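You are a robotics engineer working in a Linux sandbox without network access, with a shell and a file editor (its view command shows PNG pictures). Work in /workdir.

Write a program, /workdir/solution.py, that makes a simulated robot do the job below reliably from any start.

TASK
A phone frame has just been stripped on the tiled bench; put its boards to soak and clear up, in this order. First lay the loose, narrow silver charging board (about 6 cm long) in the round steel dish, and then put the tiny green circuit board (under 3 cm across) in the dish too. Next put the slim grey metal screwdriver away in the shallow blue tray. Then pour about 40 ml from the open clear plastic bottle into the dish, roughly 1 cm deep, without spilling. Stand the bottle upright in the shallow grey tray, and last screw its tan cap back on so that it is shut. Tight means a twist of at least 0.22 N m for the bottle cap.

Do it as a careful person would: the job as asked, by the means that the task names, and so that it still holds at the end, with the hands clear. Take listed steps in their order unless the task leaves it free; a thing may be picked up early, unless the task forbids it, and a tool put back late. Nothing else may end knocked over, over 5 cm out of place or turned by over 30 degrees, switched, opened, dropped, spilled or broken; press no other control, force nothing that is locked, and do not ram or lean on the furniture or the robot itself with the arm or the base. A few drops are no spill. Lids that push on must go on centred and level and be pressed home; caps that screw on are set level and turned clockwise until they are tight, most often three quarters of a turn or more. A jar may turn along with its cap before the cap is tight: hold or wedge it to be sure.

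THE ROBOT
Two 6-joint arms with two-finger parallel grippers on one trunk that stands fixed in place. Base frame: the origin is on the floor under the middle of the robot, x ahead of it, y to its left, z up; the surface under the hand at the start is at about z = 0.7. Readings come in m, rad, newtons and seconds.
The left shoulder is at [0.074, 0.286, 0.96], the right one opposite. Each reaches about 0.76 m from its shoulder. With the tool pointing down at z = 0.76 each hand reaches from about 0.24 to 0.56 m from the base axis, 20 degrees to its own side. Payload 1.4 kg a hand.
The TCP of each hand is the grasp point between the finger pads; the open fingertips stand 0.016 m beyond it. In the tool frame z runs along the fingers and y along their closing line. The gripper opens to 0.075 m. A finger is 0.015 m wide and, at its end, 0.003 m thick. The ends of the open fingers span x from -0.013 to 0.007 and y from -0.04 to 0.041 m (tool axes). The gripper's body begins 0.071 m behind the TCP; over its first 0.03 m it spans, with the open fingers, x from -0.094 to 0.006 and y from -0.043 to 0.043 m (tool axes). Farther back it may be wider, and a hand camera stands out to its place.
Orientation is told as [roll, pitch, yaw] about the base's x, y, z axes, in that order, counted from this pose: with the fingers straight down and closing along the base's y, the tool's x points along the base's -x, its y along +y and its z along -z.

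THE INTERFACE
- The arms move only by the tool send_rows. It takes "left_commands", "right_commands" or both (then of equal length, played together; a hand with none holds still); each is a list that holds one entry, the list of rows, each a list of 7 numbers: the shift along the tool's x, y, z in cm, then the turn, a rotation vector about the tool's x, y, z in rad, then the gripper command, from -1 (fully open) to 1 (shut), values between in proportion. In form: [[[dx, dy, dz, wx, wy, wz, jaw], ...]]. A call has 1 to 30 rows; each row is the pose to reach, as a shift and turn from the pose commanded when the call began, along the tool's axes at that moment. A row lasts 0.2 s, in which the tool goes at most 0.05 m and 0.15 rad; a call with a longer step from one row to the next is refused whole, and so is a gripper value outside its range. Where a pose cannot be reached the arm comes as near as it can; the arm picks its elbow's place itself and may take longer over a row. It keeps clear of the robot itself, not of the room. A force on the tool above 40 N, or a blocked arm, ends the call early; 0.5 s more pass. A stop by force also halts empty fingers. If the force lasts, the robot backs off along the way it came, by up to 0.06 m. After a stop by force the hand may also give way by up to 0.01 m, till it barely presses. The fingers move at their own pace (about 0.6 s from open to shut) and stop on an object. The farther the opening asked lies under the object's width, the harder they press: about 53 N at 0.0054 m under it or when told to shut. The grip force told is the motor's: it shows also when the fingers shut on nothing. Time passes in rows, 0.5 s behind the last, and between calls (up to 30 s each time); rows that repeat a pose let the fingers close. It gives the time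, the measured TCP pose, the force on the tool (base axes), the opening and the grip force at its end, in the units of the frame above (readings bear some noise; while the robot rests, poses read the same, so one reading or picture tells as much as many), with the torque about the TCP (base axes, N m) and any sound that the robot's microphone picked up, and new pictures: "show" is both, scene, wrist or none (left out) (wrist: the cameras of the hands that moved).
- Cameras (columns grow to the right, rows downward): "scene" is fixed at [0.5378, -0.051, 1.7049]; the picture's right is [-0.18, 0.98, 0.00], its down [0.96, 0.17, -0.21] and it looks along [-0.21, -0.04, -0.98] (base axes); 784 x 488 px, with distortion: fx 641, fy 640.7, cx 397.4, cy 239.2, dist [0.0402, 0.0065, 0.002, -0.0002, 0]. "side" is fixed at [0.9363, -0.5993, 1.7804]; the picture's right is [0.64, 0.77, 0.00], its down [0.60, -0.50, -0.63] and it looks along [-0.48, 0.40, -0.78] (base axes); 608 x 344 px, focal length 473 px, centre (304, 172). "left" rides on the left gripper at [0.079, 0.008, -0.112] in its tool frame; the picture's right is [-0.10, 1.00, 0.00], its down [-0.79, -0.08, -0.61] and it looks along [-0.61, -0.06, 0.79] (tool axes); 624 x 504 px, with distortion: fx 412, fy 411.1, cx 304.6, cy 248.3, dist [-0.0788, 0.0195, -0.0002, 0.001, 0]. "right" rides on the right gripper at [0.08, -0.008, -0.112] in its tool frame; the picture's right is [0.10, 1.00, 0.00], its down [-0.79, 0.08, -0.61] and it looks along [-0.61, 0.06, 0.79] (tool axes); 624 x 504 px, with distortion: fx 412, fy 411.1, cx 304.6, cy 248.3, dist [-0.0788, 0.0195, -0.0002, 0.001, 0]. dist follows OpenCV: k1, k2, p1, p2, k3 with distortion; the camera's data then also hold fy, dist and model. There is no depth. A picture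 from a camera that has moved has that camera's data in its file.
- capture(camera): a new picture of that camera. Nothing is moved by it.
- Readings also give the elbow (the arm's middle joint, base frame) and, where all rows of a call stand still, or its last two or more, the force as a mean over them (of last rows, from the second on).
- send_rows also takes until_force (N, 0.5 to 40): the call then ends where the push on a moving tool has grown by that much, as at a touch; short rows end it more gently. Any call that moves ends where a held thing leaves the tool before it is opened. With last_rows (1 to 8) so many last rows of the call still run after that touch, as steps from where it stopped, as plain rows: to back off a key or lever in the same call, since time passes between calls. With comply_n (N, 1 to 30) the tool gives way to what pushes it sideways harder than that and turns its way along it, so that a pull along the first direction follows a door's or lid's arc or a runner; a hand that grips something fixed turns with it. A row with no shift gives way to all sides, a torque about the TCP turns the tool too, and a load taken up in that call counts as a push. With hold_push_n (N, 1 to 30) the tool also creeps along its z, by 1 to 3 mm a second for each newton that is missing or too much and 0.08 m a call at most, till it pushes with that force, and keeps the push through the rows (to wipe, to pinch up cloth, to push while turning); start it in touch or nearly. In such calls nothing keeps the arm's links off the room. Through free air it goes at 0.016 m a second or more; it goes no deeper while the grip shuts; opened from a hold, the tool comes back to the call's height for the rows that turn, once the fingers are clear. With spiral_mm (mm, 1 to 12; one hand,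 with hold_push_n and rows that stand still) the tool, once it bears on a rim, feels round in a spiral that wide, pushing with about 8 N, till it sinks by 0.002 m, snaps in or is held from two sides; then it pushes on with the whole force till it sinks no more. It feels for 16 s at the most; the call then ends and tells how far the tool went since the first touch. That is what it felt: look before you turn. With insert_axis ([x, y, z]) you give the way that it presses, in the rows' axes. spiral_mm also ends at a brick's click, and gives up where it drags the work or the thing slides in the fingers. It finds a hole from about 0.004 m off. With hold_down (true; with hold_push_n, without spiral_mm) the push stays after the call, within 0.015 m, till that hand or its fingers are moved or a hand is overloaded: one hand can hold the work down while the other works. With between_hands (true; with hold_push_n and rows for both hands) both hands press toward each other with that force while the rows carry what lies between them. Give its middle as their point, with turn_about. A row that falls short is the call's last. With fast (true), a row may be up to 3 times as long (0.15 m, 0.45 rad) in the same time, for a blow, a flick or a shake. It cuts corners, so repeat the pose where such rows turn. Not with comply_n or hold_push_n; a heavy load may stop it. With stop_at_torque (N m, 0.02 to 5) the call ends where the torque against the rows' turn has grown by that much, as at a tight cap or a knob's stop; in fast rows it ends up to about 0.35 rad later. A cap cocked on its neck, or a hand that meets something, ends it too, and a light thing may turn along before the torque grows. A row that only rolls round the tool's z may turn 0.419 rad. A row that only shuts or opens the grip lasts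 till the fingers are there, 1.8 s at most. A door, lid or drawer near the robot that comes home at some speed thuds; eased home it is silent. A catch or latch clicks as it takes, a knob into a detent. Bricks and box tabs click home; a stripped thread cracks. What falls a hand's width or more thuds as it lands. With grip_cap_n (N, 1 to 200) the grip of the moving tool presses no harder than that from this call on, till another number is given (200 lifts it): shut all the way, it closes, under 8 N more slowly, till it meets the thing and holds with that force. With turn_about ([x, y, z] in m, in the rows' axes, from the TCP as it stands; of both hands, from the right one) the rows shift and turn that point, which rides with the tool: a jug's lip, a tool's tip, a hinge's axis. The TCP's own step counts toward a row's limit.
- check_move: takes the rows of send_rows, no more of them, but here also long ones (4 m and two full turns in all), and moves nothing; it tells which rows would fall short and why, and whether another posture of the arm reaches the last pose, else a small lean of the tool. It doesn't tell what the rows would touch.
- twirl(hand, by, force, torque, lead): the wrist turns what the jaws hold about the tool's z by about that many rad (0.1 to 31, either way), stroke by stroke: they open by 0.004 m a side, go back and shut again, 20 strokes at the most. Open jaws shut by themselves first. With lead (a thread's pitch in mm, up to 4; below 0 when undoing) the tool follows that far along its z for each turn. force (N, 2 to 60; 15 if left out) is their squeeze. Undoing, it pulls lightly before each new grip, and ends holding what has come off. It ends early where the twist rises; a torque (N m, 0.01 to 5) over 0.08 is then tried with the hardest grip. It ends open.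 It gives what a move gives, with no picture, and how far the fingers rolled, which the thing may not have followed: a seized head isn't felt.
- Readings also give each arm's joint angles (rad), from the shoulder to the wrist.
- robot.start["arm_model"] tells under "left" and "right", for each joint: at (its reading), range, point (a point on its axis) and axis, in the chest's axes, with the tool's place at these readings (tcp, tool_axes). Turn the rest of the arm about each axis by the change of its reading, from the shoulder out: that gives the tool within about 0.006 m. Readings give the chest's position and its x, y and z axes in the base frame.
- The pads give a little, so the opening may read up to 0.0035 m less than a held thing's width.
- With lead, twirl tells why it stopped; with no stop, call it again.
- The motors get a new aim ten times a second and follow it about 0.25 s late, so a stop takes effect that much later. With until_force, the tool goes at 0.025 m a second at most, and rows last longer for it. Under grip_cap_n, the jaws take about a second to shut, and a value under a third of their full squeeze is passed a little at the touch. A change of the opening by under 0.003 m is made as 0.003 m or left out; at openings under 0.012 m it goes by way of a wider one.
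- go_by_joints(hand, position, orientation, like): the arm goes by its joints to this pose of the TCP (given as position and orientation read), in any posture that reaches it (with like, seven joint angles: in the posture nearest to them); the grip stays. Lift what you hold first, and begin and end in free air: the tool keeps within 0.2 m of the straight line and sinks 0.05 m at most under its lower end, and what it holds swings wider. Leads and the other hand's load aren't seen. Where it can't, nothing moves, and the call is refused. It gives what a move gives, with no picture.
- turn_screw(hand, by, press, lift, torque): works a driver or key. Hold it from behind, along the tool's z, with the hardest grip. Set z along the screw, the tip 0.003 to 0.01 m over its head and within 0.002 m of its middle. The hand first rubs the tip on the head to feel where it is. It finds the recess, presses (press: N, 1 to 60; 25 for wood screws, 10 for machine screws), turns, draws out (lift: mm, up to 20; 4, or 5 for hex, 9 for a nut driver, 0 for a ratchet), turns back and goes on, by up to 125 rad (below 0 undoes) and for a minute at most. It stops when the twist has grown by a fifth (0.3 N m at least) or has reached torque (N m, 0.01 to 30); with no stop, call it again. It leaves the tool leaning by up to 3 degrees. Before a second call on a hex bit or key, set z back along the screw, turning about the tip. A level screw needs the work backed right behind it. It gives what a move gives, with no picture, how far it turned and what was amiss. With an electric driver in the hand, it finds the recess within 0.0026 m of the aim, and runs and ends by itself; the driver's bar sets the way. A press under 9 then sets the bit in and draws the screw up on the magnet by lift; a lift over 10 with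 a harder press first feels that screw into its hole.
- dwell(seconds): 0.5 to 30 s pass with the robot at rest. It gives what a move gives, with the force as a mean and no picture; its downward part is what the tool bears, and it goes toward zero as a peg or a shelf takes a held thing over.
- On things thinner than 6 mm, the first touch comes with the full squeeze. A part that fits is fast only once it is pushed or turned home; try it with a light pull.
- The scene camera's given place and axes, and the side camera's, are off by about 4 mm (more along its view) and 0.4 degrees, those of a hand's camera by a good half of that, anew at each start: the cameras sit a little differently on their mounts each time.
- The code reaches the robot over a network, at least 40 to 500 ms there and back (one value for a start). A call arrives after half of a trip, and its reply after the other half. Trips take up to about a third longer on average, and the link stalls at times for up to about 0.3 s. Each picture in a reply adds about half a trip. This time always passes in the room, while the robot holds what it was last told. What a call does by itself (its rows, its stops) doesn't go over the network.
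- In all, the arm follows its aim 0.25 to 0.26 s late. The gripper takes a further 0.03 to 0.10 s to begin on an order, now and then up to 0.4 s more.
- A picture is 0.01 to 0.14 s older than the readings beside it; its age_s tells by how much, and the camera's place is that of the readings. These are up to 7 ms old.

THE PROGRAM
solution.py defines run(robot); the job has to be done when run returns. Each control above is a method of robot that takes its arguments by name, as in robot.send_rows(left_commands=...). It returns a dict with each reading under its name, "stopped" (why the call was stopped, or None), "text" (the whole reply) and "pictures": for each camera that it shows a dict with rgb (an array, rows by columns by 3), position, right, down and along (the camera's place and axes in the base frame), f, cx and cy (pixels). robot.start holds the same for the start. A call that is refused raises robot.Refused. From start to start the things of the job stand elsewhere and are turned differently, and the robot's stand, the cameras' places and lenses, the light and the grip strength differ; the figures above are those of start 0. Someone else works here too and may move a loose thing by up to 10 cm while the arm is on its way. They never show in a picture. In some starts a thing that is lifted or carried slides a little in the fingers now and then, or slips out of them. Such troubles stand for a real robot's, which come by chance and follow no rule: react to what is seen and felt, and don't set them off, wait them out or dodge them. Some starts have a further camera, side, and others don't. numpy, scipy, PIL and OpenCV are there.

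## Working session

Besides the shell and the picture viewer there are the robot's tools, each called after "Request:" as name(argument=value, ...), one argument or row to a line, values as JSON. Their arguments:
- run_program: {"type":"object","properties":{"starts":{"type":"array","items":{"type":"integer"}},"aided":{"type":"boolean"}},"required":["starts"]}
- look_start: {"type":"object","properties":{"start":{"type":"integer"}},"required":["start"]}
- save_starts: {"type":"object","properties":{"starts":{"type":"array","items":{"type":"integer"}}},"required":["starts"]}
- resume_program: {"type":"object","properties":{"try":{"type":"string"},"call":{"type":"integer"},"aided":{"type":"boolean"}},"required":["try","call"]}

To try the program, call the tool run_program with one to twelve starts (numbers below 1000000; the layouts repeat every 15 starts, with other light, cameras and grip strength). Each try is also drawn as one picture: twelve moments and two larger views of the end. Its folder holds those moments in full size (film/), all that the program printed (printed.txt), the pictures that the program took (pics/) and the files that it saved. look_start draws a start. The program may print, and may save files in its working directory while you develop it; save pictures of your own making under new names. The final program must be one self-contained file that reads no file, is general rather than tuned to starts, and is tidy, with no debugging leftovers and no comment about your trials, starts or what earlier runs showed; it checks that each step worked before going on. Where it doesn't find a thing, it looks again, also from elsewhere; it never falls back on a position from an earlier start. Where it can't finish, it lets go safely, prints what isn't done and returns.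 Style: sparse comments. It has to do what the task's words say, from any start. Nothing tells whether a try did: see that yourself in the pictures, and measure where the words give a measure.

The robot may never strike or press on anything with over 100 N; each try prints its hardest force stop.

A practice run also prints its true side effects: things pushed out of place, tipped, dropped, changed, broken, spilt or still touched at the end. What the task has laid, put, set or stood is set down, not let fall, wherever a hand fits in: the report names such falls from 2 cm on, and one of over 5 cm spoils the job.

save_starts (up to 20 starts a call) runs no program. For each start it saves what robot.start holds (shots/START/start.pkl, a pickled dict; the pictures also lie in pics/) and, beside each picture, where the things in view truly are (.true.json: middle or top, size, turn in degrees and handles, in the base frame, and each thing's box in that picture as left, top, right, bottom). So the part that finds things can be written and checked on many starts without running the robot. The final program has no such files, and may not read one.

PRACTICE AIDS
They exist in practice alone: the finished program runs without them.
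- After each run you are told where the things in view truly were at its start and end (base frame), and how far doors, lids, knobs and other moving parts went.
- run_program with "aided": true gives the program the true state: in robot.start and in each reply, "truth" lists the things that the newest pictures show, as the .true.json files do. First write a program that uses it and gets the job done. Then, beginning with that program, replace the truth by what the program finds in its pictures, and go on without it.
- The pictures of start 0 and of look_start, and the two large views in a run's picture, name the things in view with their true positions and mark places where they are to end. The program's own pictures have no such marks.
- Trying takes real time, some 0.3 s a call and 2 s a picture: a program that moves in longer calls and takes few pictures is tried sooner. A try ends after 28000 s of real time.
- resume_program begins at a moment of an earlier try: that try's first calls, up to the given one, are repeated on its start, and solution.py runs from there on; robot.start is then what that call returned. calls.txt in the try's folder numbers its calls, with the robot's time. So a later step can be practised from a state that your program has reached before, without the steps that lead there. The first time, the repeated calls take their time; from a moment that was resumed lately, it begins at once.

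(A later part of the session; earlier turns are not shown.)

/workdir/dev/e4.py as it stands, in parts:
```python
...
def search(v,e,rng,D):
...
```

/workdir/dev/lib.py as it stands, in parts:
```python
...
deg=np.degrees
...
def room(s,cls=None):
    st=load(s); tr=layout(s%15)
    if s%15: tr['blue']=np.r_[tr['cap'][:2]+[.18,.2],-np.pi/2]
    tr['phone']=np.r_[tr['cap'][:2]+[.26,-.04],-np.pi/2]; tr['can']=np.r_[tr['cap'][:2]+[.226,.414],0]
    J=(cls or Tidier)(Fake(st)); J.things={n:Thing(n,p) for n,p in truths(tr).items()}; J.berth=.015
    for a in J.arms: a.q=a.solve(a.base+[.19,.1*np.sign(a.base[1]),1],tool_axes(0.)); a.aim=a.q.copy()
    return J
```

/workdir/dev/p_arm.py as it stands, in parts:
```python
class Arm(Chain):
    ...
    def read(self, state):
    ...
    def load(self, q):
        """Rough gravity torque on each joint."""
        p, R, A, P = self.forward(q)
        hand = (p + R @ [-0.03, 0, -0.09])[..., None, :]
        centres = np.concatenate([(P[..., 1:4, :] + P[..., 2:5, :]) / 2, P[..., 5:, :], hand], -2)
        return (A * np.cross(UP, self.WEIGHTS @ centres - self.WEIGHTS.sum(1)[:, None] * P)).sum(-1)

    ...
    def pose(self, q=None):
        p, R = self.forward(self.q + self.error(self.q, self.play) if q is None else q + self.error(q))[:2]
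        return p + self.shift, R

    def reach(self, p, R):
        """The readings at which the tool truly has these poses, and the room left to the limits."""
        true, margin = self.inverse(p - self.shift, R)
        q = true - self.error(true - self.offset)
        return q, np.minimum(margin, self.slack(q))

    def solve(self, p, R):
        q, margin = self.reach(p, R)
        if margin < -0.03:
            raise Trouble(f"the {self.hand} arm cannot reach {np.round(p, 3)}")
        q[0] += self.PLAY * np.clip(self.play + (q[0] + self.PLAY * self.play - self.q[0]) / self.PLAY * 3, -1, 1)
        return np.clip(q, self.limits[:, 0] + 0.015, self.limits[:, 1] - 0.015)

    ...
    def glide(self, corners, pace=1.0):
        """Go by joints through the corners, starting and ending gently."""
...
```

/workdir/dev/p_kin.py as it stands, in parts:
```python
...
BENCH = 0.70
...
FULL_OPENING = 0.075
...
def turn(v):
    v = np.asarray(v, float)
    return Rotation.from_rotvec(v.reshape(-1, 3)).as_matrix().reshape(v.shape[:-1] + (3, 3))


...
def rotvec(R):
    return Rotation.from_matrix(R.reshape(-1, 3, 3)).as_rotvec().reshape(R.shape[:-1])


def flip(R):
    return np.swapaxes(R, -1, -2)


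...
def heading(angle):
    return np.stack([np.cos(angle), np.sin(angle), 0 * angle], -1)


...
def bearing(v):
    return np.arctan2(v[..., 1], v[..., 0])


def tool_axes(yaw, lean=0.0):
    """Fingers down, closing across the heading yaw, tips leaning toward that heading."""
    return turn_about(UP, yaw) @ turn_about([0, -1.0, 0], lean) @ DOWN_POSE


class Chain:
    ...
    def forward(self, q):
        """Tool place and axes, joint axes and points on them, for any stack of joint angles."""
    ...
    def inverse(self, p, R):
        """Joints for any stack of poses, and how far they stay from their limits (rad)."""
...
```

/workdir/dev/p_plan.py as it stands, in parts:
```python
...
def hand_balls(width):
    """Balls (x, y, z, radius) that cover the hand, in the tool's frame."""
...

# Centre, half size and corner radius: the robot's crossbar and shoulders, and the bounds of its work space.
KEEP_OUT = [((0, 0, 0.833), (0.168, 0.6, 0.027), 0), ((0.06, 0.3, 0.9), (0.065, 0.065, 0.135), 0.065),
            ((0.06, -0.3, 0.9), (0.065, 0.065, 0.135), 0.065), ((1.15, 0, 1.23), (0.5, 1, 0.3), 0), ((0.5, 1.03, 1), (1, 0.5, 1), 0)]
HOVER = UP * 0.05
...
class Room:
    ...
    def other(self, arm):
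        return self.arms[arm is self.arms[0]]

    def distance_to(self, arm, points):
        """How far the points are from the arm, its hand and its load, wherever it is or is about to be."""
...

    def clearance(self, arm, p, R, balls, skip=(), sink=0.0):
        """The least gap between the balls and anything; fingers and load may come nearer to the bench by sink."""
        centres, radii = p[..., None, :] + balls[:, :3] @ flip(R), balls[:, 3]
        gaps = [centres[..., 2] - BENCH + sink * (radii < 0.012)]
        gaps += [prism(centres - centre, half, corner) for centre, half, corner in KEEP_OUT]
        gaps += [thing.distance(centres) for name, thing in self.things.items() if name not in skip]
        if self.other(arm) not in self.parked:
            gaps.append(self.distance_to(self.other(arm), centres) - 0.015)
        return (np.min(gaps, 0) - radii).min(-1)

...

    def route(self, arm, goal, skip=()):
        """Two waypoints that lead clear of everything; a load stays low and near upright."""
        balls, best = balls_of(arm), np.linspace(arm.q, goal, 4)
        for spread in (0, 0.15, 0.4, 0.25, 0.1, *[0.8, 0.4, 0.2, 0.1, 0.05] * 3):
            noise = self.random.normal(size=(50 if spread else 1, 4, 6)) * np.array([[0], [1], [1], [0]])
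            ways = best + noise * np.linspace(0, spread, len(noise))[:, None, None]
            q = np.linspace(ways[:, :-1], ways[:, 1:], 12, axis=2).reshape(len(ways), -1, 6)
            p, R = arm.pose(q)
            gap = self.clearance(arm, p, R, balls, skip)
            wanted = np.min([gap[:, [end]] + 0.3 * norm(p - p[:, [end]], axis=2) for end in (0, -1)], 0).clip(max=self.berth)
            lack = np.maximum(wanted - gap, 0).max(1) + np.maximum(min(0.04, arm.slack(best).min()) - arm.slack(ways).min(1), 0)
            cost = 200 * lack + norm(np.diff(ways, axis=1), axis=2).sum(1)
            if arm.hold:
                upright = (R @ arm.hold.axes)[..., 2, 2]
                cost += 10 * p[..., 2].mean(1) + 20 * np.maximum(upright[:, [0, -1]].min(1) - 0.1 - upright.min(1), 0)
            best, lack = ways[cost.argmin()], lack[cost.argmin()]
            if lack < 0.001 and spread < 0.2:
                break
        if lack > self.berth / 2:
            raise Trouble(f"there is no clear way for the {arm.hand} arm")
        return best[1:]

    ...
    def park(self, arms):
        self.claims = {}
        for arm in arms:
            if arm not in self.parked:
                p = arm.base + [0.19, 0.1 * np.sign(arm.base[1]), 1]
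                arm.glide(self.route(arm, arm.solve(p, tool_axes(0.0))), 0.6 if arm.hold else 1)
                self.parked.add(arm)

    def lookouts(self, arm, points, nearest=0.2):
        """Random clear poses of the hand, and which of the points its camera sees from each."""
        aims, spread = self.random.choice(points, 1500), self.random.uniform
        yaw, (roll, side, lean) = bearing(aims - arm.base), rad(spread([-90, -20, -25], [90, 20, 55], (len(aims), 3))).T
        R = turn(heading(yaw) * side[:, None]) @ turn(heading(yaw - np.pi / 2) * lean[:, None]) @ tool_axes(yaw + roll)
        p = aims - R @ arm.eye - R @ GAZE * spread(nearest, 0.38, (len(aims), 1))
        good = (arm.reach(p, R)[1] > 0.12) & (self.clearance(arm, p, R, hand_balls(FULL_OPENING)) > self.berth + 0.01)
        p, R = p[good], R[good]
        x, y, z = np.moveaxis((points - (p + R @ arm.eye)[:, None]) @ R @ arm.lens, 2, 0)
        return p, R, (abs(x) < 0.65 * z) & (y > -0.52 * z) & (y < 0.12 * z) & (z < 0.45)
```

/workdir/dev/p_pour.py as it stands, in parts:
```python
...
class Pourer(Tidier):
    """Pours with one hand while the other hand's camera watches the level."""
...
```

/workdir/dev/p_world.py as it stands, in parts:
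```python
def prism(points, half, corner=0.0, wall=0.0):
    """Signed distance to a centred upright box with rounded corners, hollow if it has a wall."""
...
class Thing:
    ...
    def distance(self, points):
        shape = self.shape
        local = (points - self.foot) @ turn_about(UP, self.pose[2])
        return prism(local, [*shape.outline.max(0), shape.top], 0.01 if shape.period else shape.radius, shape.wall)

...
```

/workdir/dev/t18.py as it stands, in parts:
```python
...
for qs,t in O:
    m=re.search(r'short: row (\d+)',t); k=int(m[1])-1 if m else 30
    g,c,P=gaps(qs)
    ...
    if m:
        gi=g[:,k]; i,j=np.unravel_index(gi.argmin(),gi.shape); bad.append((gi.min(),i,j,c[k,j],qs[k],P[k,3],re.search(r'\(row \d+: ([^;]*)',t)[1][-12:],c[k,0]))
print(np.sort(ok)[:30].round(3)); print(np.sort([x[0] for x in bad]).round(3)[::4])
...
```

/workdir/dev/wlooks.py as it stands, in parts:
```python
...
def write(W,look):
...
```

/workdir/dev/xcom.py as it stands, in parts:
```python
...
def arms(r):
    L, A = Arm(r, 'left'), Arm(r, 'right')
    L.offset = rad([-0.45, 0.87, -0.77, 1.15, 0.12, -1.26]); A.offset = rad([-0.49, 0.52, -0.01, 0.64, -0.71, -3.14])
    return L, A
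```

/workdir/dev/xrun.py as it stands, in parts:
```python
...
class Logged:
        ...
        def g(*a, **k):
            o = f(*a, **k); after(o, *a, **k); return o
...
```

Request:
run_program(
  starts=[2],
  aided=true,
)

```text
start 2: the program ran to its end; ended at 145 s after 53 calls; force stops 0; side effects: charging board is still touched; picture: runs/027_start2/film.png
truly, at the start (base frame, m): charging board middle [0.277, 0.058, 0.702], turned -78.0 degrees; dish top [0.441, -0.006, 0.704], turned 129.0 degrees; small circuit board middle [0.31, 0.193, 0.701], turned 140.0 degrees; steel alcohol dish middle [0.441, -0.006, 0.716], turned 129.0 degrees; grey precision screwdriver middle [0.35, 0.237, 0.704], turned -20.0 degrees; board tray top [0.52, 0.19, 0.702], turned -90.0 degrees; alcohol bottle middle [0.586, -0.181, 0.778], turned 163.0 degrees; scrap tray top [0.407, -0.229, 0.702], turned -73.0 degrees; bottle cap middle [0.34, -0.01, 0.711], turned -90.0 degrees; grey scrap tray middle [0.407, -0.229, 0.712], turned -73.0 degrees; blue board tray middle [0.52, 0.19, 0.712], turned -90.0 degrees; foil tape strip middle [0.584, -0.012, 0.702], turned -90.0 degrees; empty red can middle [0.566, 0.404, 0.768], turned -132.0 degrees; foil tape tail middle [0.604, -0.012, 0.702], turned to -0.2 degrees (shut 0.0, open 100.0); stripped phone frame middle [0.6, -0.05, 0.703], turned -90.0 degrees; foil tape tail middle [0.62, -0.012, 0.702], turned to 0.2 degrees (shut 0.0, open 100.0)
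truly, at the end (base frame, m): charging board middle [0.278, 0.058, 0.702], turned -79.0 degrees; dish top [0.441, -0.006, 0.704], turned 129.0 degrees; small circuit board middle [0.31, 0.193, 0.701], turned 140.0 degrees; steel alcohol dish middle [0.441, -0.006, 0.716], turned 129.0 degrees; grey precision screwdriver middle [0.35, 0.237, 0.704], turned -20.0 degrees; board tray top [0.52, 0.19, 0.702], turned -90.0 degrees; alcohol bottle middle [0.586, -0.181, 0.778], turned 163.0 degrees; scrap tray top [0.407, -0.229, 0.702], turned -73.0 degrees; bottle cap middle [0.34, -0.01, 0.711], turned -90.0 degrees; blue board tray middle [0.52, 0.19, 0.712], turned -90.0 degrees; grey scrap tray middle [0.407, -0.229, 0.712], turned -73.0 degrees; foil tape strip middle [0.584, -0.012, 0.702], turned -90.0 degrees; foil tape tail middle [0.604, -0.012, 0.702], turned to -0.2 degrees (shut 0.0, open 100.0); stripped phone frame middle [0.6, -0.05, 0.703], turned -90.0 degrees; foil tape tail middle [0.62, -0.012, 0.702], turned to 0.2 degrees (shut 0.0, open 100.0)
truly, parts that move: foil tape tail turns from 0 (shut) to 100 (open) degrees: -0.2 at the start, -0.2 to -0.2 on the way, -0.2 at the end; foil tape tail turns from 0 (shut) to 100 (open) degrees: 0.2 at the start, 0.2 to 0.2 on the way, 0.2 at the end; foil tape tail turns from 0 (shut) to 100 (open) degrees: -0.2 at the start, -0.2 to -0.2 on the way, -0.2 at the end; near board catch slides from 0 (shut) to 1 (open) mm: -0 at the start, -0 to -0 on the way, -0 at the end; far board catch slides from 0 (shut) to 1 (open) mm: -0 at the start, -0 to -0 on the way, -0 at the end; curved tweezers arm turns from 0 (shut) to 4 (open) degrees: -0 at the start, -0 to -0 on the way, -0 at the end
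Trying again: the left arm was stopped: out of reach.
Traceback (most recent call last):
  File "solution.py", line 998, in stow
    if self.put(holder or self.pick(name, home), home):
                          ~~~~~~~~~^^^^^^^^^^^^
  File "solution.py", line 1174, in g
    o = f(*a, **k); after(o, *a, **k); return o
  File "solution.py", line 954, in pick
    arm.line(p + HOVER, R, step=0.006)
    ~~~~~~~~^^^^^^^^^^^^^^^^^^^^^^^^^^
  File "solution.py", line 245, in line
    self.follow([self.solve(a + (b - a) * f - M @ about, M) for f, M in frames], **options)
    ~~~~~~~~~~~^^^^^^^^^^^^^^^^^^^^^^^^^^^^^^^^^^^^^^^^^^^^^^^^^^^^^^^^^^^^^^^^^^^^^^^^^^^^
  File "solution.py", line 226, in follow
    self.send(rows + rows[-1:], **options)
    ~~~~~~~~~^^^^^^^^^^^^^^^^^^^^^^^^^^^^^
  File "solution.py", line 209, in send
    raise Stopped(f"the {self.hand} arm was stopped: {stop}")
<run_path>.Stopped: the left arm was stopped: out of reach

During handling of the above exception, another exception occurred:

Traceback (most recent call last):
  File "solution.py", line 1194, in run
    try: main(r)
         ~~~~^^^
  File "solution.py", line 1200, in main
    J.stow('charger', 'dish'); J.stow('screwdriver', 'blue tray')
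    ~~~~~~^^^^^^^^^^^^^^^^^^^
  File "solution.py", line 1003, in stow
    self.recover()
    ~~~~~~~~~~~~^^
  File "solution.py", line 991, in recover
    arm.line(p + HOVER, R, step=0.01)
    ~~~~~~~~^^^^^^^^^^^^^^^^^^^^^^^^^
  File "solution.py", line 245, in line
    self.follow([self.solve(a + (b - a) * f - M @ about, M) for f, M in frames], **options)
    ~~~~~~~~~~~^^^^^^^^^^^^^^^^^^^^^^^^^^^^^^^^^^^^^^^^^^^^^^^^^^^^^^^^^^^^^^^^^^^^^^^^^^^^
  File "solution.py", line 226, in follow
    self.send(rows + rows[-1:], **options)
    ~~~~~~~~~^^^^^^^^^^^^^^^^^^^^^^^^^^^^^
  File "solution.py", line 209, in send
    raise Stopped(f"the {self.hand} arm was stopped: {stop}")
<run_path>.Stopped: the left arm was stopped: out of reach
```

```bash
cd /workdir/dev; grep -E 'TRIAL|EXC' ../runs/027*/notes.txt | cut -d' ' -f4- | sort -k2,3 | cut -c1-260
```

```text
(no output)
```

```bash
cd /workdir/dev; cat ../runs/027*/notes.txt | cut -c1-300; python3 - <<'E'
import pickle,numpy as np
L=pickle.load(open('/workdir/runs/027_start2/calls.pkl','rb'))
for i,(n,k,o) in list(enumerate(L))[-9:]:
    if 'left_position' in o: print(i+1,n,{a:(b if 'comm' not in a else (len(b[0]),np.round(b[0][0],3).tolist(),np.round(b[0][-1],3).tolist())) for a,b in k.items()},o['t'],o['left_position'],o['left_orientation'],o['left_grip_width'],o['left_contact_force'],o['stopped'])
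E
```

```text
[39 115s] calib [ 0.  -0.4  0.   5.9  0.8  0.3] [-0.4 -0.5 -0.6  0.2 -0.7  3.1] err [-4.7 -0.5] 
[44 131s] look left charger err [-6.  -2.9] 0.0
[52 144s] send_rows None ["left hand out of reach, approached as far as the arm can: row 1 (row 1: the arm would meet the robot's body; short by 0.011 m and 0.017 rad)"]
[53 145s] send_rows None ["left hand out of reach, approached as far as the arm can: row 1 (row 1: the arm would meet the robot's body; short by 0.012 m and 0.017 rad)"]
45 send_rows {'left_commands': (5, [0.247, -0.107, 0.981, 0.003, 0.023, -0.001, 0.093], [0.631, -0.148, 4.016, 0.003, 0.072, 0.023, 0.093])} 133.2 [0.2605, 0.0317, 0.7323] [0.113, -0.113, -2.953] 0.0343 [-0.3, 0.5, 2.2] None
46 send_rows {'left_commands': (2, [0.137, 0.174, 0.067, 0.008, 0.003, -0.001, 0.093], [0.137, 0.174, 0.067, 0.008, 0.003, -0.001, 0.093])} 134.4 [0.2601, 0.0332, 0.7297] [0.098, -0.108, -2.953] 0.0343 [-1.8, 2.1, 1.9] None
47 send_rows {'left_commands': (2, [0.319, 0.262, -0.06, -0.02, -0.006, -0.01, 0.093], [0.319, 0.262, -0.06, -0.02, -0.006, -0.01, 0.093])} 135.7 [0.2637, 0.0305, 0.73] [0.113, -0.105, -2.948] 0.0343 [-1.3, 1.4, 1.6] None
48 send_rows {'left_commands': (2, [-0.173, -0.402, -0.415, 0.009, -0.005, 0.004, 0.093], [-0.173, -0.402, -0.415, 0.009, -0.005, 0.004, 0.093])} 136.9 [0.2624, 0.0358, 0.7298] [0.098, -0.12, -2.944] 0.0343 [0.7, -2.9, -1.7] None
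49 send_rows {'left_commands': (2, [-0.23, 0.573, 0.027, -0.011, 0.019, 0.009, 0.093], [-0.23, 0.573, 0.027, -0.011, 0.019, 0.009, 0.093])} 138.1 [0.2613, 0.031, 0.7299] [0.105, -0.103, -2.95] 0.0343 [2.0, -1.8, -0.4] None
50 send_rows {'left_commands': (5, [-0.125, -0.955, 0.991, 0.025, -0.024, -0.005, 0.093], [-0.511, -2.278, 2.176, 0.059, -0.051, -0.015, 0.093])} 140.0 [0.2572, 0.0354, 0.7217] [0.097, -0.129, -2.955] 0.0343 [-2.3, 0.4, 11.4] None
51 send_rows {'left_commands': (4, [0.0, 0.0, 0.0, 0.0, 0.0, 0.0, 1.0], [0.0, 0.0, 0.0, 0.0, 0.0, 0.0, 1.0]), 'grip_cap_n': 15} 143.0 [0.2585, 0.0316, 0.722] [0.107, -0.129, -2.959] 0.015 [-1.3, 1.8, 9.2] None
52 send_rows {'left_commands': (10, [-0.151, 0.637, -1.325, -0.018, 0.002, 0.005, 1.0], [0.148, 2.273, -6.747, -0.061, 0.045, 0.005, 1.0])} 144.0 [0.2589, 0.0321, 0.7224] [0.107, -0.131, -2.957] 0.015 [0.2, -2.5, 6.5] None
53 send_rows {'left_commands': (7, [-0.046, 0.444, -1.182, -0.009, 0.004, 0.002, 1.0], [-0.604, 0.868, -5.319, -0.009, 0.004, 0.002, 1.0])} 145.1 [0.2588, 0.0323, 0.7224] [0.107, -0.131, -2.957] 0.015 [-0.3, -1.4, 7.0] None
```

```bash
cd /workdir/dev; cat > y3.py <<'E'
def main(r):
    import re
    J = Pourer(r); J.park(J.arms); a = J.arms[0]; rng = np.random.default_rng(1); out = []
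    a.glide([a.solve(np.array([.38, .2, .85]), tool_axes(0.))]); p0, R0 = a.forward(a.aim)[:2]
    while len(out) < 700:
        y, z, yaw, lean, side = rng.uniform([-.02, .70, -np.pi, -.4, -.12], [.36, .82, np.pi, .5, .12])
        if rng.random() < .5: lean *= .25
        R = turn(heading(yaw) * side) @ tool_axes(yaw, lean); P = np.c_[np.linspace(.32, .16, 27), np.full(27, y), np.full(27, z)]
        qs, m = a.inverse(P, np.tile(R, (27, 1, 1)))
        n = (m > .03).argmin() if m.min() <= .03 else 27
        if n < 12: continue
        qs = np.vstack([np.linspace(a.aim, qs[0], 5)[1:-1], qs[:n]]); P, M = a.forward(qs)[:2]
        rows = [[*map(float, R0.T @ (p - p0) * 100), *map(float, rotvec(R0.T @ R)), 0.] for p, R in zip(P, M)]
        try: t = r._r.check_move(left_commands=[rows])['text']
        except Exception as e: t = 'REF ' + str(e)
        out.append((qs, t))
    pickle.dump(out, open('chk.pkl', 'wb'))
E
./mk.sh p_kin.py p_arm.py p_view.py p_world.py p_plan.py p_eyes.py p_job.py p_pour.py xrun.py y3.py
```

```text
(no output)
```

Request:
run_program(
  starts=[2],
  aided=true,
)

```text
start 2: the program ran to its end; ended at 246 s after 703 calls; force stops 0; side effects: none; picture: runs/028_start2/film.png
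truly, at the start (base frame, m): charging board middle [0.277, 0.058, 0.702], turned -78.0 degrees; dish top [0.441, -0.006, 0.704], turned 129.0 degrees; small circuit board middle [0.31, 0.193, 0.701], turned 140.0 degrees; steel alcohol dish middle [0.441, -0.006, 0.716], turned 129.0 degrees; grey precision screwdriver middle [0.35, 0.237, 0.704], turned -20.0 degrees; board tray top [0.52, 0.19, 0.702], turned -90.0 degrees; alcohol bottle middle [0.586, -0.181, 0.778], turned 163.0 degrees; scrap tray top [0.407, -0.229, 0.702], turned -73.0 degrees; bottle cap middle [0.34, -0.01, 0.711], turned -90.0 degrees; grey scrap tray middle [0.407, -0.229, 0.712], turned -73.0 degrees; blue board tray middle [0.52, 0.19, 0.712], turned -90.0 degrees; foil tape strip middle [0.584, -0.012, 0.702], turned -90.0 degrees; empty red can middle [0.566, 0.404, 0.768], turned -132.0 degrees; foil tape tail middle [0.604, -0.012, 0.702], turned to -0.2 degrees (shut 0.0, open 100.0); stripped phone frame middle [0.6, -0.05, 0.703], turned -90.0 degrees; foil tape tail middle [0.62, -0.012, 0.702], turned to 0.2 degrees (shut 0.0, open 100.0)
truly, at the end (base frame, m): charging board middle [0.277, 0.058, 0.702], turned -78.0 degrees; dish top [0.441, -0.006, 0.704], turned 129.0 degrees; small circuit board middle [0.31, 0.193, 0.701], turned 140.0 degrees; steel alcohol dish middle [0.441, -0.006, 0.716], turned 129.0 degrees; grey precision screwdriver middle [0.35, 0.237, 0.704], turned -20.0 degrees; board tray top [0.52, 0.19, 0.702], turned -90.0 degrees; alcohol bottle middle [0.586, -0.181, 0.778], turned 163.0 degrees; scrap tray top [0.407, -0.229, 0.702], turned -73.0 degrees; blue board tray middle [0.52, 0.19, 0.712], turned -90.0 degrees; bottle cap middle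 [0.34, -0.01, 0.711], turned -90.0 degrees; empty red can middle [0.566, 0.404, 0.768], turned -132.0 degrees; white backlight panel middle [0.667, 0.276, 0.713], turned -128.0 degrees; foil tape strip middle [0.584, -0.012, 0.702], turned -90.0 degrees; small ivory phone shell middle [0.679, 0.251, 0.709], turned -95.0 degrees; foil tape tail middle [0.604, -0.012, 0.702], turned to -0.2 degrees (shut 0.0, open 100.0); white tablet back cover middle [0.681, 0.322, 0.707], turned -89.0 degrees
truly, parts that move: foil tape tail turns from 0 (shut) to 100 (open) degrees: -0.2 at the start, -0.2 to -0.2 on the way, -0.2 at the end; foil tape tail turns from 0 (shut) to 100 (open) degrees: 0.2 at the start, 0.2 to 0.2 on the way, 0.2 at the end; foil tape tail turns from 0 (shut) to 100 (open) degrees: -0.2 at the start, -0.2 to -0.2 on the way, -0.2 at the end
```

```bash
cd /workdir/dev; cat > t19.py <<'E'
from lib import *
import re,collections
O=pickle.load(open('/workdir/runs/028_start2/chk.pkl','rb')); a=room(2,Pourer).arms[0]; b=hand_balls(.075)
print(collections.Counter(re.sub(r'[\d.]+','N',(re.search(r'\(row \d+: ([^;]*)',t) or [0,t[:30]])[1]) for q,t in O))
rows=[]
for qs,t in O:
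    m=re.search(r'short: row (\d+)',t)
    if not m or 'body' not in t: continue
    k=int(m[1])-1
    if k<4: continue
    p,R=a.forward(qs[k-1:k+1])[:2]; c=p[:,None]+b[:,:3]@flip(R); g=np.min([prism(c-ctr,half,cor)-b[:,3] for ctr,half,cor in KEEP_OUT[:2]],0)
    j=g[1].argmin(); rows.append((g[0].min(),g[1].min(),j,deg(bearing(-R[1][:,0])),deg(np.arcsin(-R[1][2,0])),*p[1],*c[1,j]))
rows=np.array(rows); print(len(rows))
for j in np.unique(rows[:,2]):
    r=rows[rows[:,2]==j]; print(int(j),b[int(j)],len(r),np.percentile(r[:,1]*1e3,[0,25,50,75,100]).round(),'z',r[:,-1].min().round(3),r[:,-1].max().round(3))
flat=rows[abs(rows[:,4])<6]; flat=flat[np.argsort(flat[:,3])]
for r in flat[(flat[:,7]<.78)&(flat[:,6]<.24)][::2]: print('yaw %4.0f lean %3.0f x %.3f y %.2f z %.3f gap %.0f ball %d'%(r[3],r[4],r[5],r[6],r[7],r[1]*1e3,r[2]))
E
OMP_NUM_THREADS=1 python3 t19.py
```

```text
Counter({"the arm would meet the robot's body": 694, 'every row is in reach': 6})
694
0 [ 0.079  0.    -0.112  0.027] 276 [-35. -21. -16. -11.   3.] z 0.777 0.929
1 [ 0.035  0.    -0.125  0.025] 6 [-30. -23. -16. -14. -11.] z 0.795 0.816
2 [-0.044  0.    -0.13   0.04 ] 12 [-20. -20. -14.  -6.  -2.] z 0.832 0.854
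3 [-0.044  0.    -0.18   0.04 ] 8 [-22. -19. -17. -13.  -6.] z 0.863 0.884
5 [-0.083 -0.045 -0.083  0.017] 98 [-17. -10.  -8.  -6.  16.] z 0.794 0.893
6 [-0.083 -0.015 -0.083  0.017] 3 [-5. -4. -3.  1.  4.] z 0.792 0.879
8 [-0.083  0.045 -0.083  0.017] 26 [-19. -13. -11.  -8.  10.] z 0.802 0.887
9 [-0.057 -0.045 -0.083  0.017] 6 [-14. -13. -10.  -2.   1.] z 0.795 0.873
12 [-0.057  0.045 -0.083  0.017] 2 [-16. -16. -16. -15. -15.] z 0.806 0.812
13 [-0.031 -0.045 -0.083  0.017] 2 [-17. -16. -14. -13. -11.] z 0.801 0.807
17 [-0.005 -0.045 -0.083  0.017] 61 [-19. -10.  -8.  -6.  -3.] z 0.796 0.872
20 [-0.005  0.045 -0.083  0.017] 28 [-18. -11.  -9.  -7.  -3.] z 0.803 0.871
31 [ 0.0045 -0.0395  0.005   0.002 ] 3 [-7. -7. -7. -5. -4.] z 0.813 0.818
32 [0.0045 0.0395 0.005  0.002 ] 2 [-8. -7. -7. -7. -7.] z 0.812 0.813
37 [ 0.0035 -0.0405 -0.005   0.003 ] 4 [-9. -8. -7. -6. -3.] z 0.809 0.82
38 [ 0.0035  0.0405 -0.005   0.003 ] 3 [-12. -10.  -8.  -7.  -6.] z 0.817 0.82
43 [ 0.0025 -0.0415 -0.016   0.004 ] 2 [-9. -8. -7. -6. -5.] z 0.812 0.812
44 [ 0.0025  0.0415 -0.016   0.004 ] 4 [-12.  -8.  -6.  -6.  -5.] z 0.809 0.816
45 [-0.0318 -0.0445 -0.03    0.007 ] 2 [-4. -3. -3. -2. -2.] z 0.851 0.855
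49 [-0.0005 -0.0445 -0.03    0.007 ] 8 [-8. -7. -6. -4. -2.] z 0.801 0.851
50 [-0.0005  0.0445 -0.03    0.007 ] 8 [-11.  -9.  -7.  -6.  -4.] z 0.808 0.852
51 [-0.0425 -0.0475 -0.048   0.01  ] 22 [-10.  -4.   1.   3.   8.] z 0.832 0.871
52 [-0.0425  0.0475 -0.048   0.01  ] 10 [-9. -4. -2.  1. 11.] z 0.838 0.866
55 [-0.0035 -0.0475 -0.048   0.01  ] 47 [-9. -5. -3. -2.  1.] z 0.806 0.865
56 [-0.0035  0.0475 -0.048   0.01  ] 51 [-12.  -7.  -6.  -5.  -1.] z 0.806 0.868
yaw -165 lean   0 x 0.246 y 0.07 z 0.703 gap -2 ball 2
yaw -157 lean  -2 x 0.252 y 0.01 z 0.718 gap -12 ball 5
yaw -151 lean   5 x 0.258 y 0.09 z 0.715 gap -11 ball 5
yaw -146 lean   2 x 0.265 y 0.02 z 0.743 gap -9 ball 5
yaw -145 lean   4 x 0.271 y 0.06 z 0.760 gap -7 ball 5
yaw -144 lean   0 x 0.265 y 0.08 z 0.727 gap -12 ball 5
yaw -140 lean  -1 x 0.265 y 0.07 z 0.779 gap -9 ball 5
yaw -139 lean  -2 x 0.240 y 0.15 z 0.708 gap -6 ball 2
yaw -136 lean  -4 x 0.271 y 0.21 z 0.774 gap -7 ball 5
yaw -135 lean   4 x 0.234 y -0.01 z 0.703 gap -3 ball 6
yaw -132 lean  -4 x 0.258 y 0.19 z 0.733 gap -17 ball 5
yaw -128 lean   4 x 0.258 y 0.04 z 0.761 gap -6 ball 5
yaw -126 lean  -4 x 0.246 y 0.09 z 0.727 gap -14 ball 9
yaw -122 lean  -4 x 0.258 y 0.19 z 0.771 gap -6 ball 5
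yaw -120 lean   2 x 0.252 y 0.16 z 0.769 gap -5 ball 5
yaw -113 lean   4 x 0.240 y 0.14 z 0.779 gap -2 ball 5
yaw -111 lean   5 x 0.246 y -0.00 z 0.721 gap -7 ball 5
yaw -106 lean  -5 x 0.234 y 0.03 z 0.729 gap -12 ball 5
yaw -104 lean   3 x 0.234 y 0.23 z 0.718 gap -8 ball 5
yaw -102 lean  -3 x 0.234 y 0.18 z 0.738 gap -6 ball 5
yaw  -95 lean  -6 x 0.209 y 0.08 z 0.721 gap -16 ball 17
yaw  -94 lean  -1 x 0.203 y 0.09 z 0.706 gap -19 ball 2
yaw  -92 lean   3 x 0.215 y 0.02 z 0.777 gap -6 ball 51
yaw  -89 lean   1 x 0.222 y 0.10 z 0.773 gap -14 ball 17
yaw  -87 lean  -2 x 0.215 y 0.12 z 0.753 gap -6 ball 17
yaw  -85 lean  -1 x 0.222 y 0.11 z 0.756 gap -14 ball 17
yaw  -83 lean  -3 x 0.215 y 0.06 z 0.742 gap -6 ball 17
yaw  -81 lean   0 x 0.166 y 0.02 z 0.702 gap -29 ball 0
yaw  -78 lean  -2 x 0.191 y -0.01 z 0.710 gap -21 ball 0
yaw  -75 lean   4 x 0.222 y 0.12 z 0.752 gap -13 ball 17
yaw  -73 lean  -1 x 0.191 y -0.01 z 0.716 gap -25 ball 0
yaw  -71 lean   2 x 0.222 y 0.11 z 0.740 gap -5 ball 17
yaw  -69 lean   2 x 0.203 y 0.22 z 0.725 gap -20 ball 0
yaw  -67 lean   5 x 0.209 y 0.19 z 0.701 gap -26 ball 0
yaw  -64 lean  -3 x 0.209 y -0.01 z 0.777 gap -7 ball 17
yaw  -58 lean  -2 x 0.197 y 0.13 z 0.720 gap -27 ball 0
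yaw  -56 lean  -4 x 0.209 y 0.07 z 0.756 gap -12 ball 0
yaw  -53 lean   1 x 0.209 y 0.19 z 0.765 gap -12 ball 0
yaw  -51 lean   5 x 0.222 y 0.03 z 0.758 gap -25 ball 0
yaw  -51 lean  -2 x 0.209 y 0.23 z 0.762 gap -11 ball 0
yaw  -47 lean  -1 x 0.203 y 0.14 z 0.756 gap -18 ball 0
yaw  -46 lean   0 x 0.228 y 0.17 z 0.715 gap -24 ball 0
yaw  -45 lean   0 x 0.222 y 0.19 z 0.729 gap -21 ball 0
yaw  -45 lean   2 x 0.222 y 0.05 z 0.758 gap -20 ball 0
yaw  -44 lean   4 x 0.228 y 0.08 z 0.739 gap -24 ball 0
yaw  -41 lean   2 x 0.222 y 0.05 z 0.757 gap -21 ball 0
yaw  -35 lean   4 x 0.246 y 0.01 z 0.745 gap -17 ball 0
yaw  -34 lean   2 x 0.246 y 0.20 z 0.728 gap -19 ball 0
yaw  -30 lean  -4 x 0.191 y -0.01 z 0.767 gap -8 ball 17
yaw  -28 lean   3 x 0.258 y 0.09 z 0.723 gap -14 ball 0
yaw  -25 lean  -0 x 0.240 y 0.10 z 0.747 gap -27 ball 0
yaw  -24 lean  -5 x 0.185 y 0.04 z 0.766 gap -5 ball 17
yaw  -23 lean   0 x 0.191 y 0.22 z 0.774 gap -11 ball 17
yaw  -20 lean   4 x 0.258 y 0.08 z 0.733 gap -18 ball 0
yaw  -18 lean   1 x 0.185 y 0.09 z 0.770 gap -10 ball 17
yaw  -17 lean   3 x 0.185 y 0.02 z 0.762 gap -17 ball 0
yaw  -17 lean   5 x 0.258 y 0.11 z 0.758 gap -24 ball 0
yaw  -11 lean   3 x 0.265 y 0.06 z 0.706 gap -13 ball 0
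yaw   -9 lean  -3 x 0.172 y 0.07 z 0.753 gap -18 ball 0
yaw    3 lean  -5 x 0.246 y 0.09 z 0.719 gap -18 ball 0
yaw    5 lean  -0 x 0.166 y 0.09 z 0.774 gap -18 ball 20
yaw    7 lean  -5 x 0.246 y 0.10 z 0.707 gap -18 ball 0
yaw    9 lean   1 x 0.258 y 0.18 z 0.715 gap -17 ball 0
yaw   11 lean   0 x 0.172 y 0.06 z 0.772 gap -16 ball 20
yaw   13 lean  -0 x 0.246 y 0.03 z 0.751 gap -23 ball 0
yaw   15 lean  -3 x 0.252 y 0.12 z 0.735 gap -15 ball 0
yaw   16 lean  -1 x 0.252 y 0.06 z 0.742 gap -20 ball 0
yaw   21 lean  -2 x 0.252 y 0.16 z 0.711 gap -10 ball 0
yaw   21 lean  -0 x 0.258 y -0.00 z 0.728 gap -13 ball 0
yaw   25 lean  -2 x 0.258 y 0.00 z 0.723 gap -10 ball 0
yaw   28 lean  -1 x 0.246 y 0.18 z 0.710 gap -12 ball 0
yaw   32 lean  -6 x 0.191 y 0.16 z 0.763 gap -5 ball 0
yaw   34 lean   0 x 0.197 y 0.09 z 0.756 gap -19 ball 0
yaw   35 lean  -1 x 0.234 y 0.23 z 0.740 gap -18 ball 0
yaw   38 lean   5 x 0.203 y 0.05 z 0.767 gap -15 ball 0
yaw   41 lean   1 x 0.246 y 0.19 z 0.739 gap -13 ball 0
yaw   44 lean   4 x 0.240 y 0.22 z 0.738 gap -8 ball 0
yaw   46 lean  -1 x 0.240 y 0.24 z 0.748 gap -16 ball 0
yaw   49 lean   4 x 0.234 y 0.02 z 0.725 gap -10 ball 0
yaw   52 lean   4 x 0.234 y 0.08 z 0.701 gap -7 ball 0
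yaw   55 lean  -4 x 0.221 y 0.01 z 0.702 gap -13 ball 0
yaw   58 lean  -4 x 0.215 y -0.01 z 0.742 gap -17 ball 0
yaw   64 lean  -1 x 0.215 y 0.19 z 0.745 gap -13 ball 0
yaw   72 lean  -3 x 0.221 y 0.13 z 0.761 gap -10 ball 20
yaw   76 lean   0 x 0.215 y 0.20 z 0.718 gap -11 ball 0
yaw   81 lean   0 x 0.203 y 0.21 z 0.723 gap -15 ball 8
yaw   92 lean   2 x 0.197 y 0.23 z 0.718 gap -15 ball 8
```

```bash
cd /workdir/dev; python3 - <<'E'
s=open('p_plan.py').read()
a=s.index('# Centre, half size'); b=s.index('HOVER =')
s=s[:a]+'''# Centre, half size and corner radius of the robot's crossbar and shoulders, and of what bounds its work space.
BODY = [((0, 0, 0.833), (0.166, 0.6, 0.027), 0), *[((0.06, y, 0.9), (0.065, 0.065, 0.135), 0.065) for y in (-0.3, 0.3)]]
BOUNDS = [((1.15, 0, 1.23), (0.5, 1, 0.3), 0), ((0.5, 1.03, 1), (1, 0.5, 1), 0)]
'''+s[b:]
a=s.index('    def clearance'); b=s.index('    def route')
s=s[:a]+'''    def clearance(self, arm, q, balls, skip=(), sink=0.0):
        """The least gap between the balls and anything; fingers and load may come nearer to the bench by sink."""
        centres, as_read = (p[..., None, :] + balls[:, :3] @ flip(R) for p, R in (arm.pose(q), arm.forward(q)[:2]))
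        gaps = [centres[..., 2] - BENCH + sink * (balls[:, 3] < 0.012)]
        gaps += [prism(points - centre, *size) for points, boxes in ((as_read, BODY), (centres, BOUNDS)) for centre, *size in boxes]
        gaps += [thing.distance(centres) for name, thing in self.things.items() if name not in skip]
        if self.other(arm) not in self.parked:
            gaps.append(self.distance_to(self.other(arm), centres) - 0.015)
        return (np.min(gaps, 0) - balls[:, 3]).min(-1)

    def strain(self, arm, p, R, balls, skip=(), shifts=(0 * HOVER, HOVER / 2, HOVER)):
        """A cost for each pose and its shifts that grows without bound near a joint's limit or an obstacle."""
        joints, margins = zip(*[arm.reach(p + shift, R) for shift in shifts])
        margin, gap = np.min(margins, 0) - 0.02, np.zeros(len(p))
        if margin.max() > 0:
            gap[margin > 0] = np.min([self.clearance(arm, q[margin > 0], balls, skip, 0.03) for q in joints], 0)
        return np.where(gap > 0, 0.04 / (abs(margin) + 0.01) + 0.004 / (abs(gap) + 0.0005), np.inf)

'''+s[b:]
s=s.replace("gap = self.clearance(arm, p, R, balls, skip)","gap = self.clearance(arm, q, balls, skip)")
s=s.replace('''        good = (arm.reach(p, R)[1] > 0.12) & (self.clearance(arm, p, R, hand_balls(FULL_OPENING)) > self.berth + 0.01)
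''','''        q, margin = arm.reach(p, R)
        good = (margin > 0.12) & (self.clearance(arm, q, hand_balls(FULL_OPENING)) > self.berth + 0.01)
''')
open('p_plan.py','w').write(s)
E
grep -n KEEP_OUT p_*.py; ./mk.sh p_kin.py p_arm.py p_view.py p_world.py p_plan.py p_eyes.py p_job.py p_pour.py xrun.py y4.py
```

```text
(no output)
```

Request:
run_program(
  starts=[2],
  aided=true,
)

```text
start 2: the program ran to its end; ended at 1062 s after 583 calls; force stops 3, the hardest at 40 N; side effects: none; picture: runs/029_start2/film.png
truly, at the start (base frame, m): charging board middle [0.277, 0.058, 0.702], turned -78.0 degrees; dish top [0.441, -0.006, 0.704], turned 129.0 degrees; small circuit board middle [0.31, 0.193, 0.701], turned 140.0 degrees; steel alcohol dish middle [0.441, -0.006, 0.716], turned 129.0 degrees; grey precision screwdriver middle [0.35, 0.237, 0.704], turned -20.0 degrees; board tray top [0.52, 0.19, 0.702], turned -90.0 degrees; alcohol bottle middle [0.586, -0.181, 0.778], turned 163.0 degrees; scrap tray top [0.407, -0.229, 0.702], turned -73.0 degrees; bottle cap middle [0.34, -0.01, 0.711], turned -90.0 degrees; grey scrap tray middle [0.407, -0.229, 0.712], turned -73.0 degrees; blue board tray middle [0.52, 0.19, 0.712], turned -90.0 degrees; foil tape strip middle [0.584, -0.012, 0.702], turned -90.0 degrees; empty red can middle [0.566, 0.404, 0.768], turned -132.0 degrees; foil tape tail middle [0.604, -0.012, 0.702], turned to -0.2 degrees (shut 0.0, open 100.0); stripped phone frame middle [0.6, -0.05, 0.703], turned -90.0 degrees; foil tape tail middle [0.62, -0.012, 0.702], turned to 0.2 degrees (shut 0.0, open 100.0)
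truly, at the end (base frame, m): charging board middle [0.439, -0.004, 0.706], turned -131.0 degrees; dish top [0.441, -0.006, 0.704], turned 129.0 degrees; small circuit board middle [0.402, 0.262, 0.701], turned -79.0 degrees; steel alcohol dish middle [0.441, -0.006, 0.716], turned 129.0 degrees; grey precision screwdriver middle [0.522, 0.181, 0.706], turned -70.0 degrees; board tray top [0.52, 0.19, 0.702], turned -90.0 degrees; alcohol bottle middle [0.586, -0.181, 0.778], turned 163.0 degrees; scrap tray top [0.407, -0.229, 0.702], turned -73.0 degrees; blue board tray middle [0.52, 0.19, 0.712], turned -90.0 degrees; empty red can middle [0.566, 0.404, 0.768], turned -132.0 degrees; bottle cap middle [0.34, -0.01, 0.711], turned -90.0 degrees; white backlight panel middle [0.667, 0.276, 0.713], turned -128.0 degrees; small ivory phone shell middle [0.679, 0.251, 0.709], turned -95.0 degrees; white tablet back cover middle [0.681, 0.322, 0.707], turned -89.0 degrees; half-peeled display middle [0.692, 0.304, 0.712], turned -122.0 degrees; black phone back cover middle [0.709, 0.217, 0.702], turned -52.0 degrees
truly, parts that move: foil tape tail turns from 0 (shut) to 100 (open) degrees: -0.2 at the start, -0.2 to -0.2 on the way, -0.2 at the end; foil tape tail turns from 0 (shut) to 100 (open) degrees: 0.2 at the start, 0.2 to 0.2 on the way, 0.2 at the end; foil tape tail turns from 0 (shut) to 100 (open) degrees: -0.2 at the start, -0.2 to -0.2 on the way, -0.2 at the end; near board catch slides from 0 (shut) to 1 (open) mm: -0 at the start, -0 to -0 on the way, -0 at the end; far board catch slides from 0 (shut) to 1 (open) mm: -0 at the start, -0 to -0 on the way, -0 at the end
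```

```bash
cd /workdir/dev; grep -E 'TRIAL|EXC' ../runs/029*/notes.txt | cut -d' ' -f4- | sort -k2,3 | cut -c1-260
```

```text
14 (0, 3, 1, 6, 15, [], 0) [-0.  0.] f 5.2 9.2 down(-0.9 2.7 -2 w41.6) w 0.0262 10.1 0.0262 OK [ 1. 11.] -9.0
15 (0, 3, 1, 6, 15, [], 0) [-0.1  0.3] f 3.7 9.2 down(0.3 2.0 -2 w42.0) w 0.0 18.7 0.0 FAIL [ 1. 27.] -32.0
22 (0, 3, 0, 6, 200, [], 0) [ 0.1 -0.2] f 2.7 8.2 down(0.7 4.7 -2 w41.6) w 0.0255 56.7 0.0255 OK [1. 1.] -11.0
23 (0, 3, 0, 6, 200, [], 0) [-0. -0.] f 3.7 9.3 down(0.2 5.1 -2 w41.6) w 0.0255 57.2 0.0255 OK [ 3. -5.] 6.0
30 (0, 3, 0, 6, 15, [], 0) [-0.  -0.2] f 3.8 10.1 down(2.8 5.8 -2 w42.0) w 0.0 44.5 0.0 FAIL [-0. 28.] -34.0
31 (0, 3, 0, 6, 15, [], 0) [-0.1  0.2] f 3.4 7.3 down(0.1 2.3 -2 w41.6) w 0.0262 13.0 0.0077 FAIL [-1.  3.] 6.0
6 (0, 3, 1, 6, 200, [], 0) [0.2 0.3] f 3.0 8.9 down(-0.1 3.0 -2 w41.6) w 0.0255 56.8 0.0255 OK [-0.  4.] -9.0
7 (0, 3, 1, 6, 200, [], 0) [0.6 0.5] f 4.0 10.1 down(-3.2 5.8 -0 w41.6) w 0.0255 57.0 0.0 FAIL [-2. -2.] 8.0
1 (0, 4, 1, 6, 200, [], 0) [-0.1 -0.1] f 2.6 7.5 down(0.4 2.6 -1 w42.3) w 0.0 40.7 0.0 FAIL [-7.  3.] -1.0
17 (0, 4, 0, 6, 200, [], 0) [ 0.1 -0.7] f 2.8 4.8 down(1.6 7.7 -1 w41.6) w 0.0255 57.6 0.0255 OK [2. 9.] -1.0
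25 (0, 4, 0, 6, 15, [], 0) [-0.3  0.2] f 3.6 7.0 down(0.3 4.4 -1 w41.6) w 0.0262 14.8 0.0 FAIL [1. 2.] -1.0
9 (0, 4, 1, 6, 15, [], 0) [0. 0.] f 2.7 7.4 down(0.2 3.3 -1 w42.0) w 0.0196 3.7 0.0 OK [1. 0.] 0.0
11 (0, 7.5, 1, 6, 15, [], 0) [-0.1  0.7] f 3.8 6.6 down(0.3 6.7 -2 w42.0) w 0.0 2.2 0.0 FAIL [-5. 28.] -14.0
19 (0, 7.5, 0, 6, 200, [], 0) [-0.7 -0.1] f 2.9 9.1 down(-0.5 8.4 -1 w41.6) w 0.0255 56.6 0.0255 OK [1. 4.] 0.0
27 (0, 7.5, 0, 6, 15, [], 0) [ 0.3 -0.5] f 2.7 8.6 down(3.7 9.9 -1 w42.0) w 0.0003 0.1 0.0003 FAIL [-2. 27.] -6.0
3 (0, 7.5, 1, 6, 200, [], 0) [-0.  -0.8] f 3.1 8.9 down(0.1 3.4 -1 w42.3) w 0.0 39.4 0.0 FAIL [-7. 31.] -20.0
13 (11, 0, 0, 6, 15, [], 0) [-0.3  0.2] f 3.2 8.2 down(12.8 -0.4 -1 w42.3) w 0.0217 13.9 0.0217 OK [16. -0.] 11.0
21 (11, 0, 0, 6, 200, [], 0) [0.3 0.3] f 3.6 8.5 down(11.9 0.1 -0 w41.6) w 0.0213 56.4 0.0213 OK [ 9. -2.] 11.0
29 (11, 0, 0, 6, 15, [], 0) [-0.  -0.2] f 3.6 8.3 down(12.0 0.6 -0 w42.0) w 0.022 15.6 0.022 OK [ 3. -3.] 12.0
5 (11, 0, 1, 6, 200, [], 0) [ 0.5 -0.4] f 4.3 7.3 down(9.6 -2.4 -1 w41.6) w 0.0217 56.9 0.0217 OK [-2. -4.] 13.0
12 (12, 0, 1, 6, 15, [], 0) [ 0.8 -0.2] f 5.6 11.3 down(11.2 2.2 0 w41.6) w 0.0 43.5 0.0 FAIL [38. -9.] -60.0
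20 (12, 0, 0, 6, 200, [], 0) [0.1 0. ] f 2.7 8.6 down(12.8 0.2 -1 w41.6) w 0.0217 57.2 0.0217 OK [4. 1.] -5.0
28 (12, 0, 0, 6, 15, [], 0) [0.4 0. ] f 3.6 8.2 down(14.0 0.1 -1 w42.0) w 0.022 15.8 0.022 OK [9. 2.] -4.0
4 (12, 0, 0, 6, 200, [], 0) [-0.3  0.3] f 2.5 7.9 down(12.9 -0.7 -1 w42.3) w 0.0217 57.0 0.0217 OK [6. 1.] -5.0
0 (13, 0, 1, 6, 200, [], 0) [-0.1 -0.7] f 4.2 10.8 down(8.0 -2.0 -1 w41.6) w 0.0192 56.1 0.0192 OK [18.  1.] 11.0
16 (13, 0, 0, 6, 200, [], 0) [-0.5  0.1] f 4.8 7.8 down(13.8 -1.5 -1 w42.3) w 0.0217 56.9 0.0217 OK [ 2. -2.] 3.0
24 (13, 0, 0, 6, 15, [], 0) [ 0.1 -0.2] f 3.5 8.5 down(13.7 -1.2 -1 w41.6) w 0.022 14.9 0.022 OK [11. -1.] 2.0
8 (13, 0, 1, 6, 15, [], 0) [ 0.3 -0.6] f 3.6 9.4 down(10.5 0.5 -0 w42.3) w 0.022 12.6 0.022 OK [9. 0.] 4.0
10 (15.5, 0, 1, 6, 15, [], 0) [0.  0.2] f 3.8 9.0 down(14.1 -0.6 -1 w42.0) w 0.022 16.4 0.022 OK [10.  2.] 2.0
18 (15.5, 0, 0, 6, 200, [], 0) [ 0.2 -0.7] f 1.5 8.3 down(19.3 0.6 -1 w41.6) w 0.0 43.9 0.0 FAIL [-4.  9.] 16.0
2 (15.5, 0, 1, 6, 200, [], 0) [ 0.7 -0.3] f 4.8 10.4 down(13.9 2.0 -2 w42.0) w 0.0 42.5 0.0 FAIL [10. -2.] 2.0
26 (15.5, 0, 0, 6, 15, [], 0) [ 0.3 -0.2] f 3.3 8.4 down(16.8 -0.3 -1 w41.3) w 0.0 43.4 0.0 FAIL [-11.   4.] 28.0
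```

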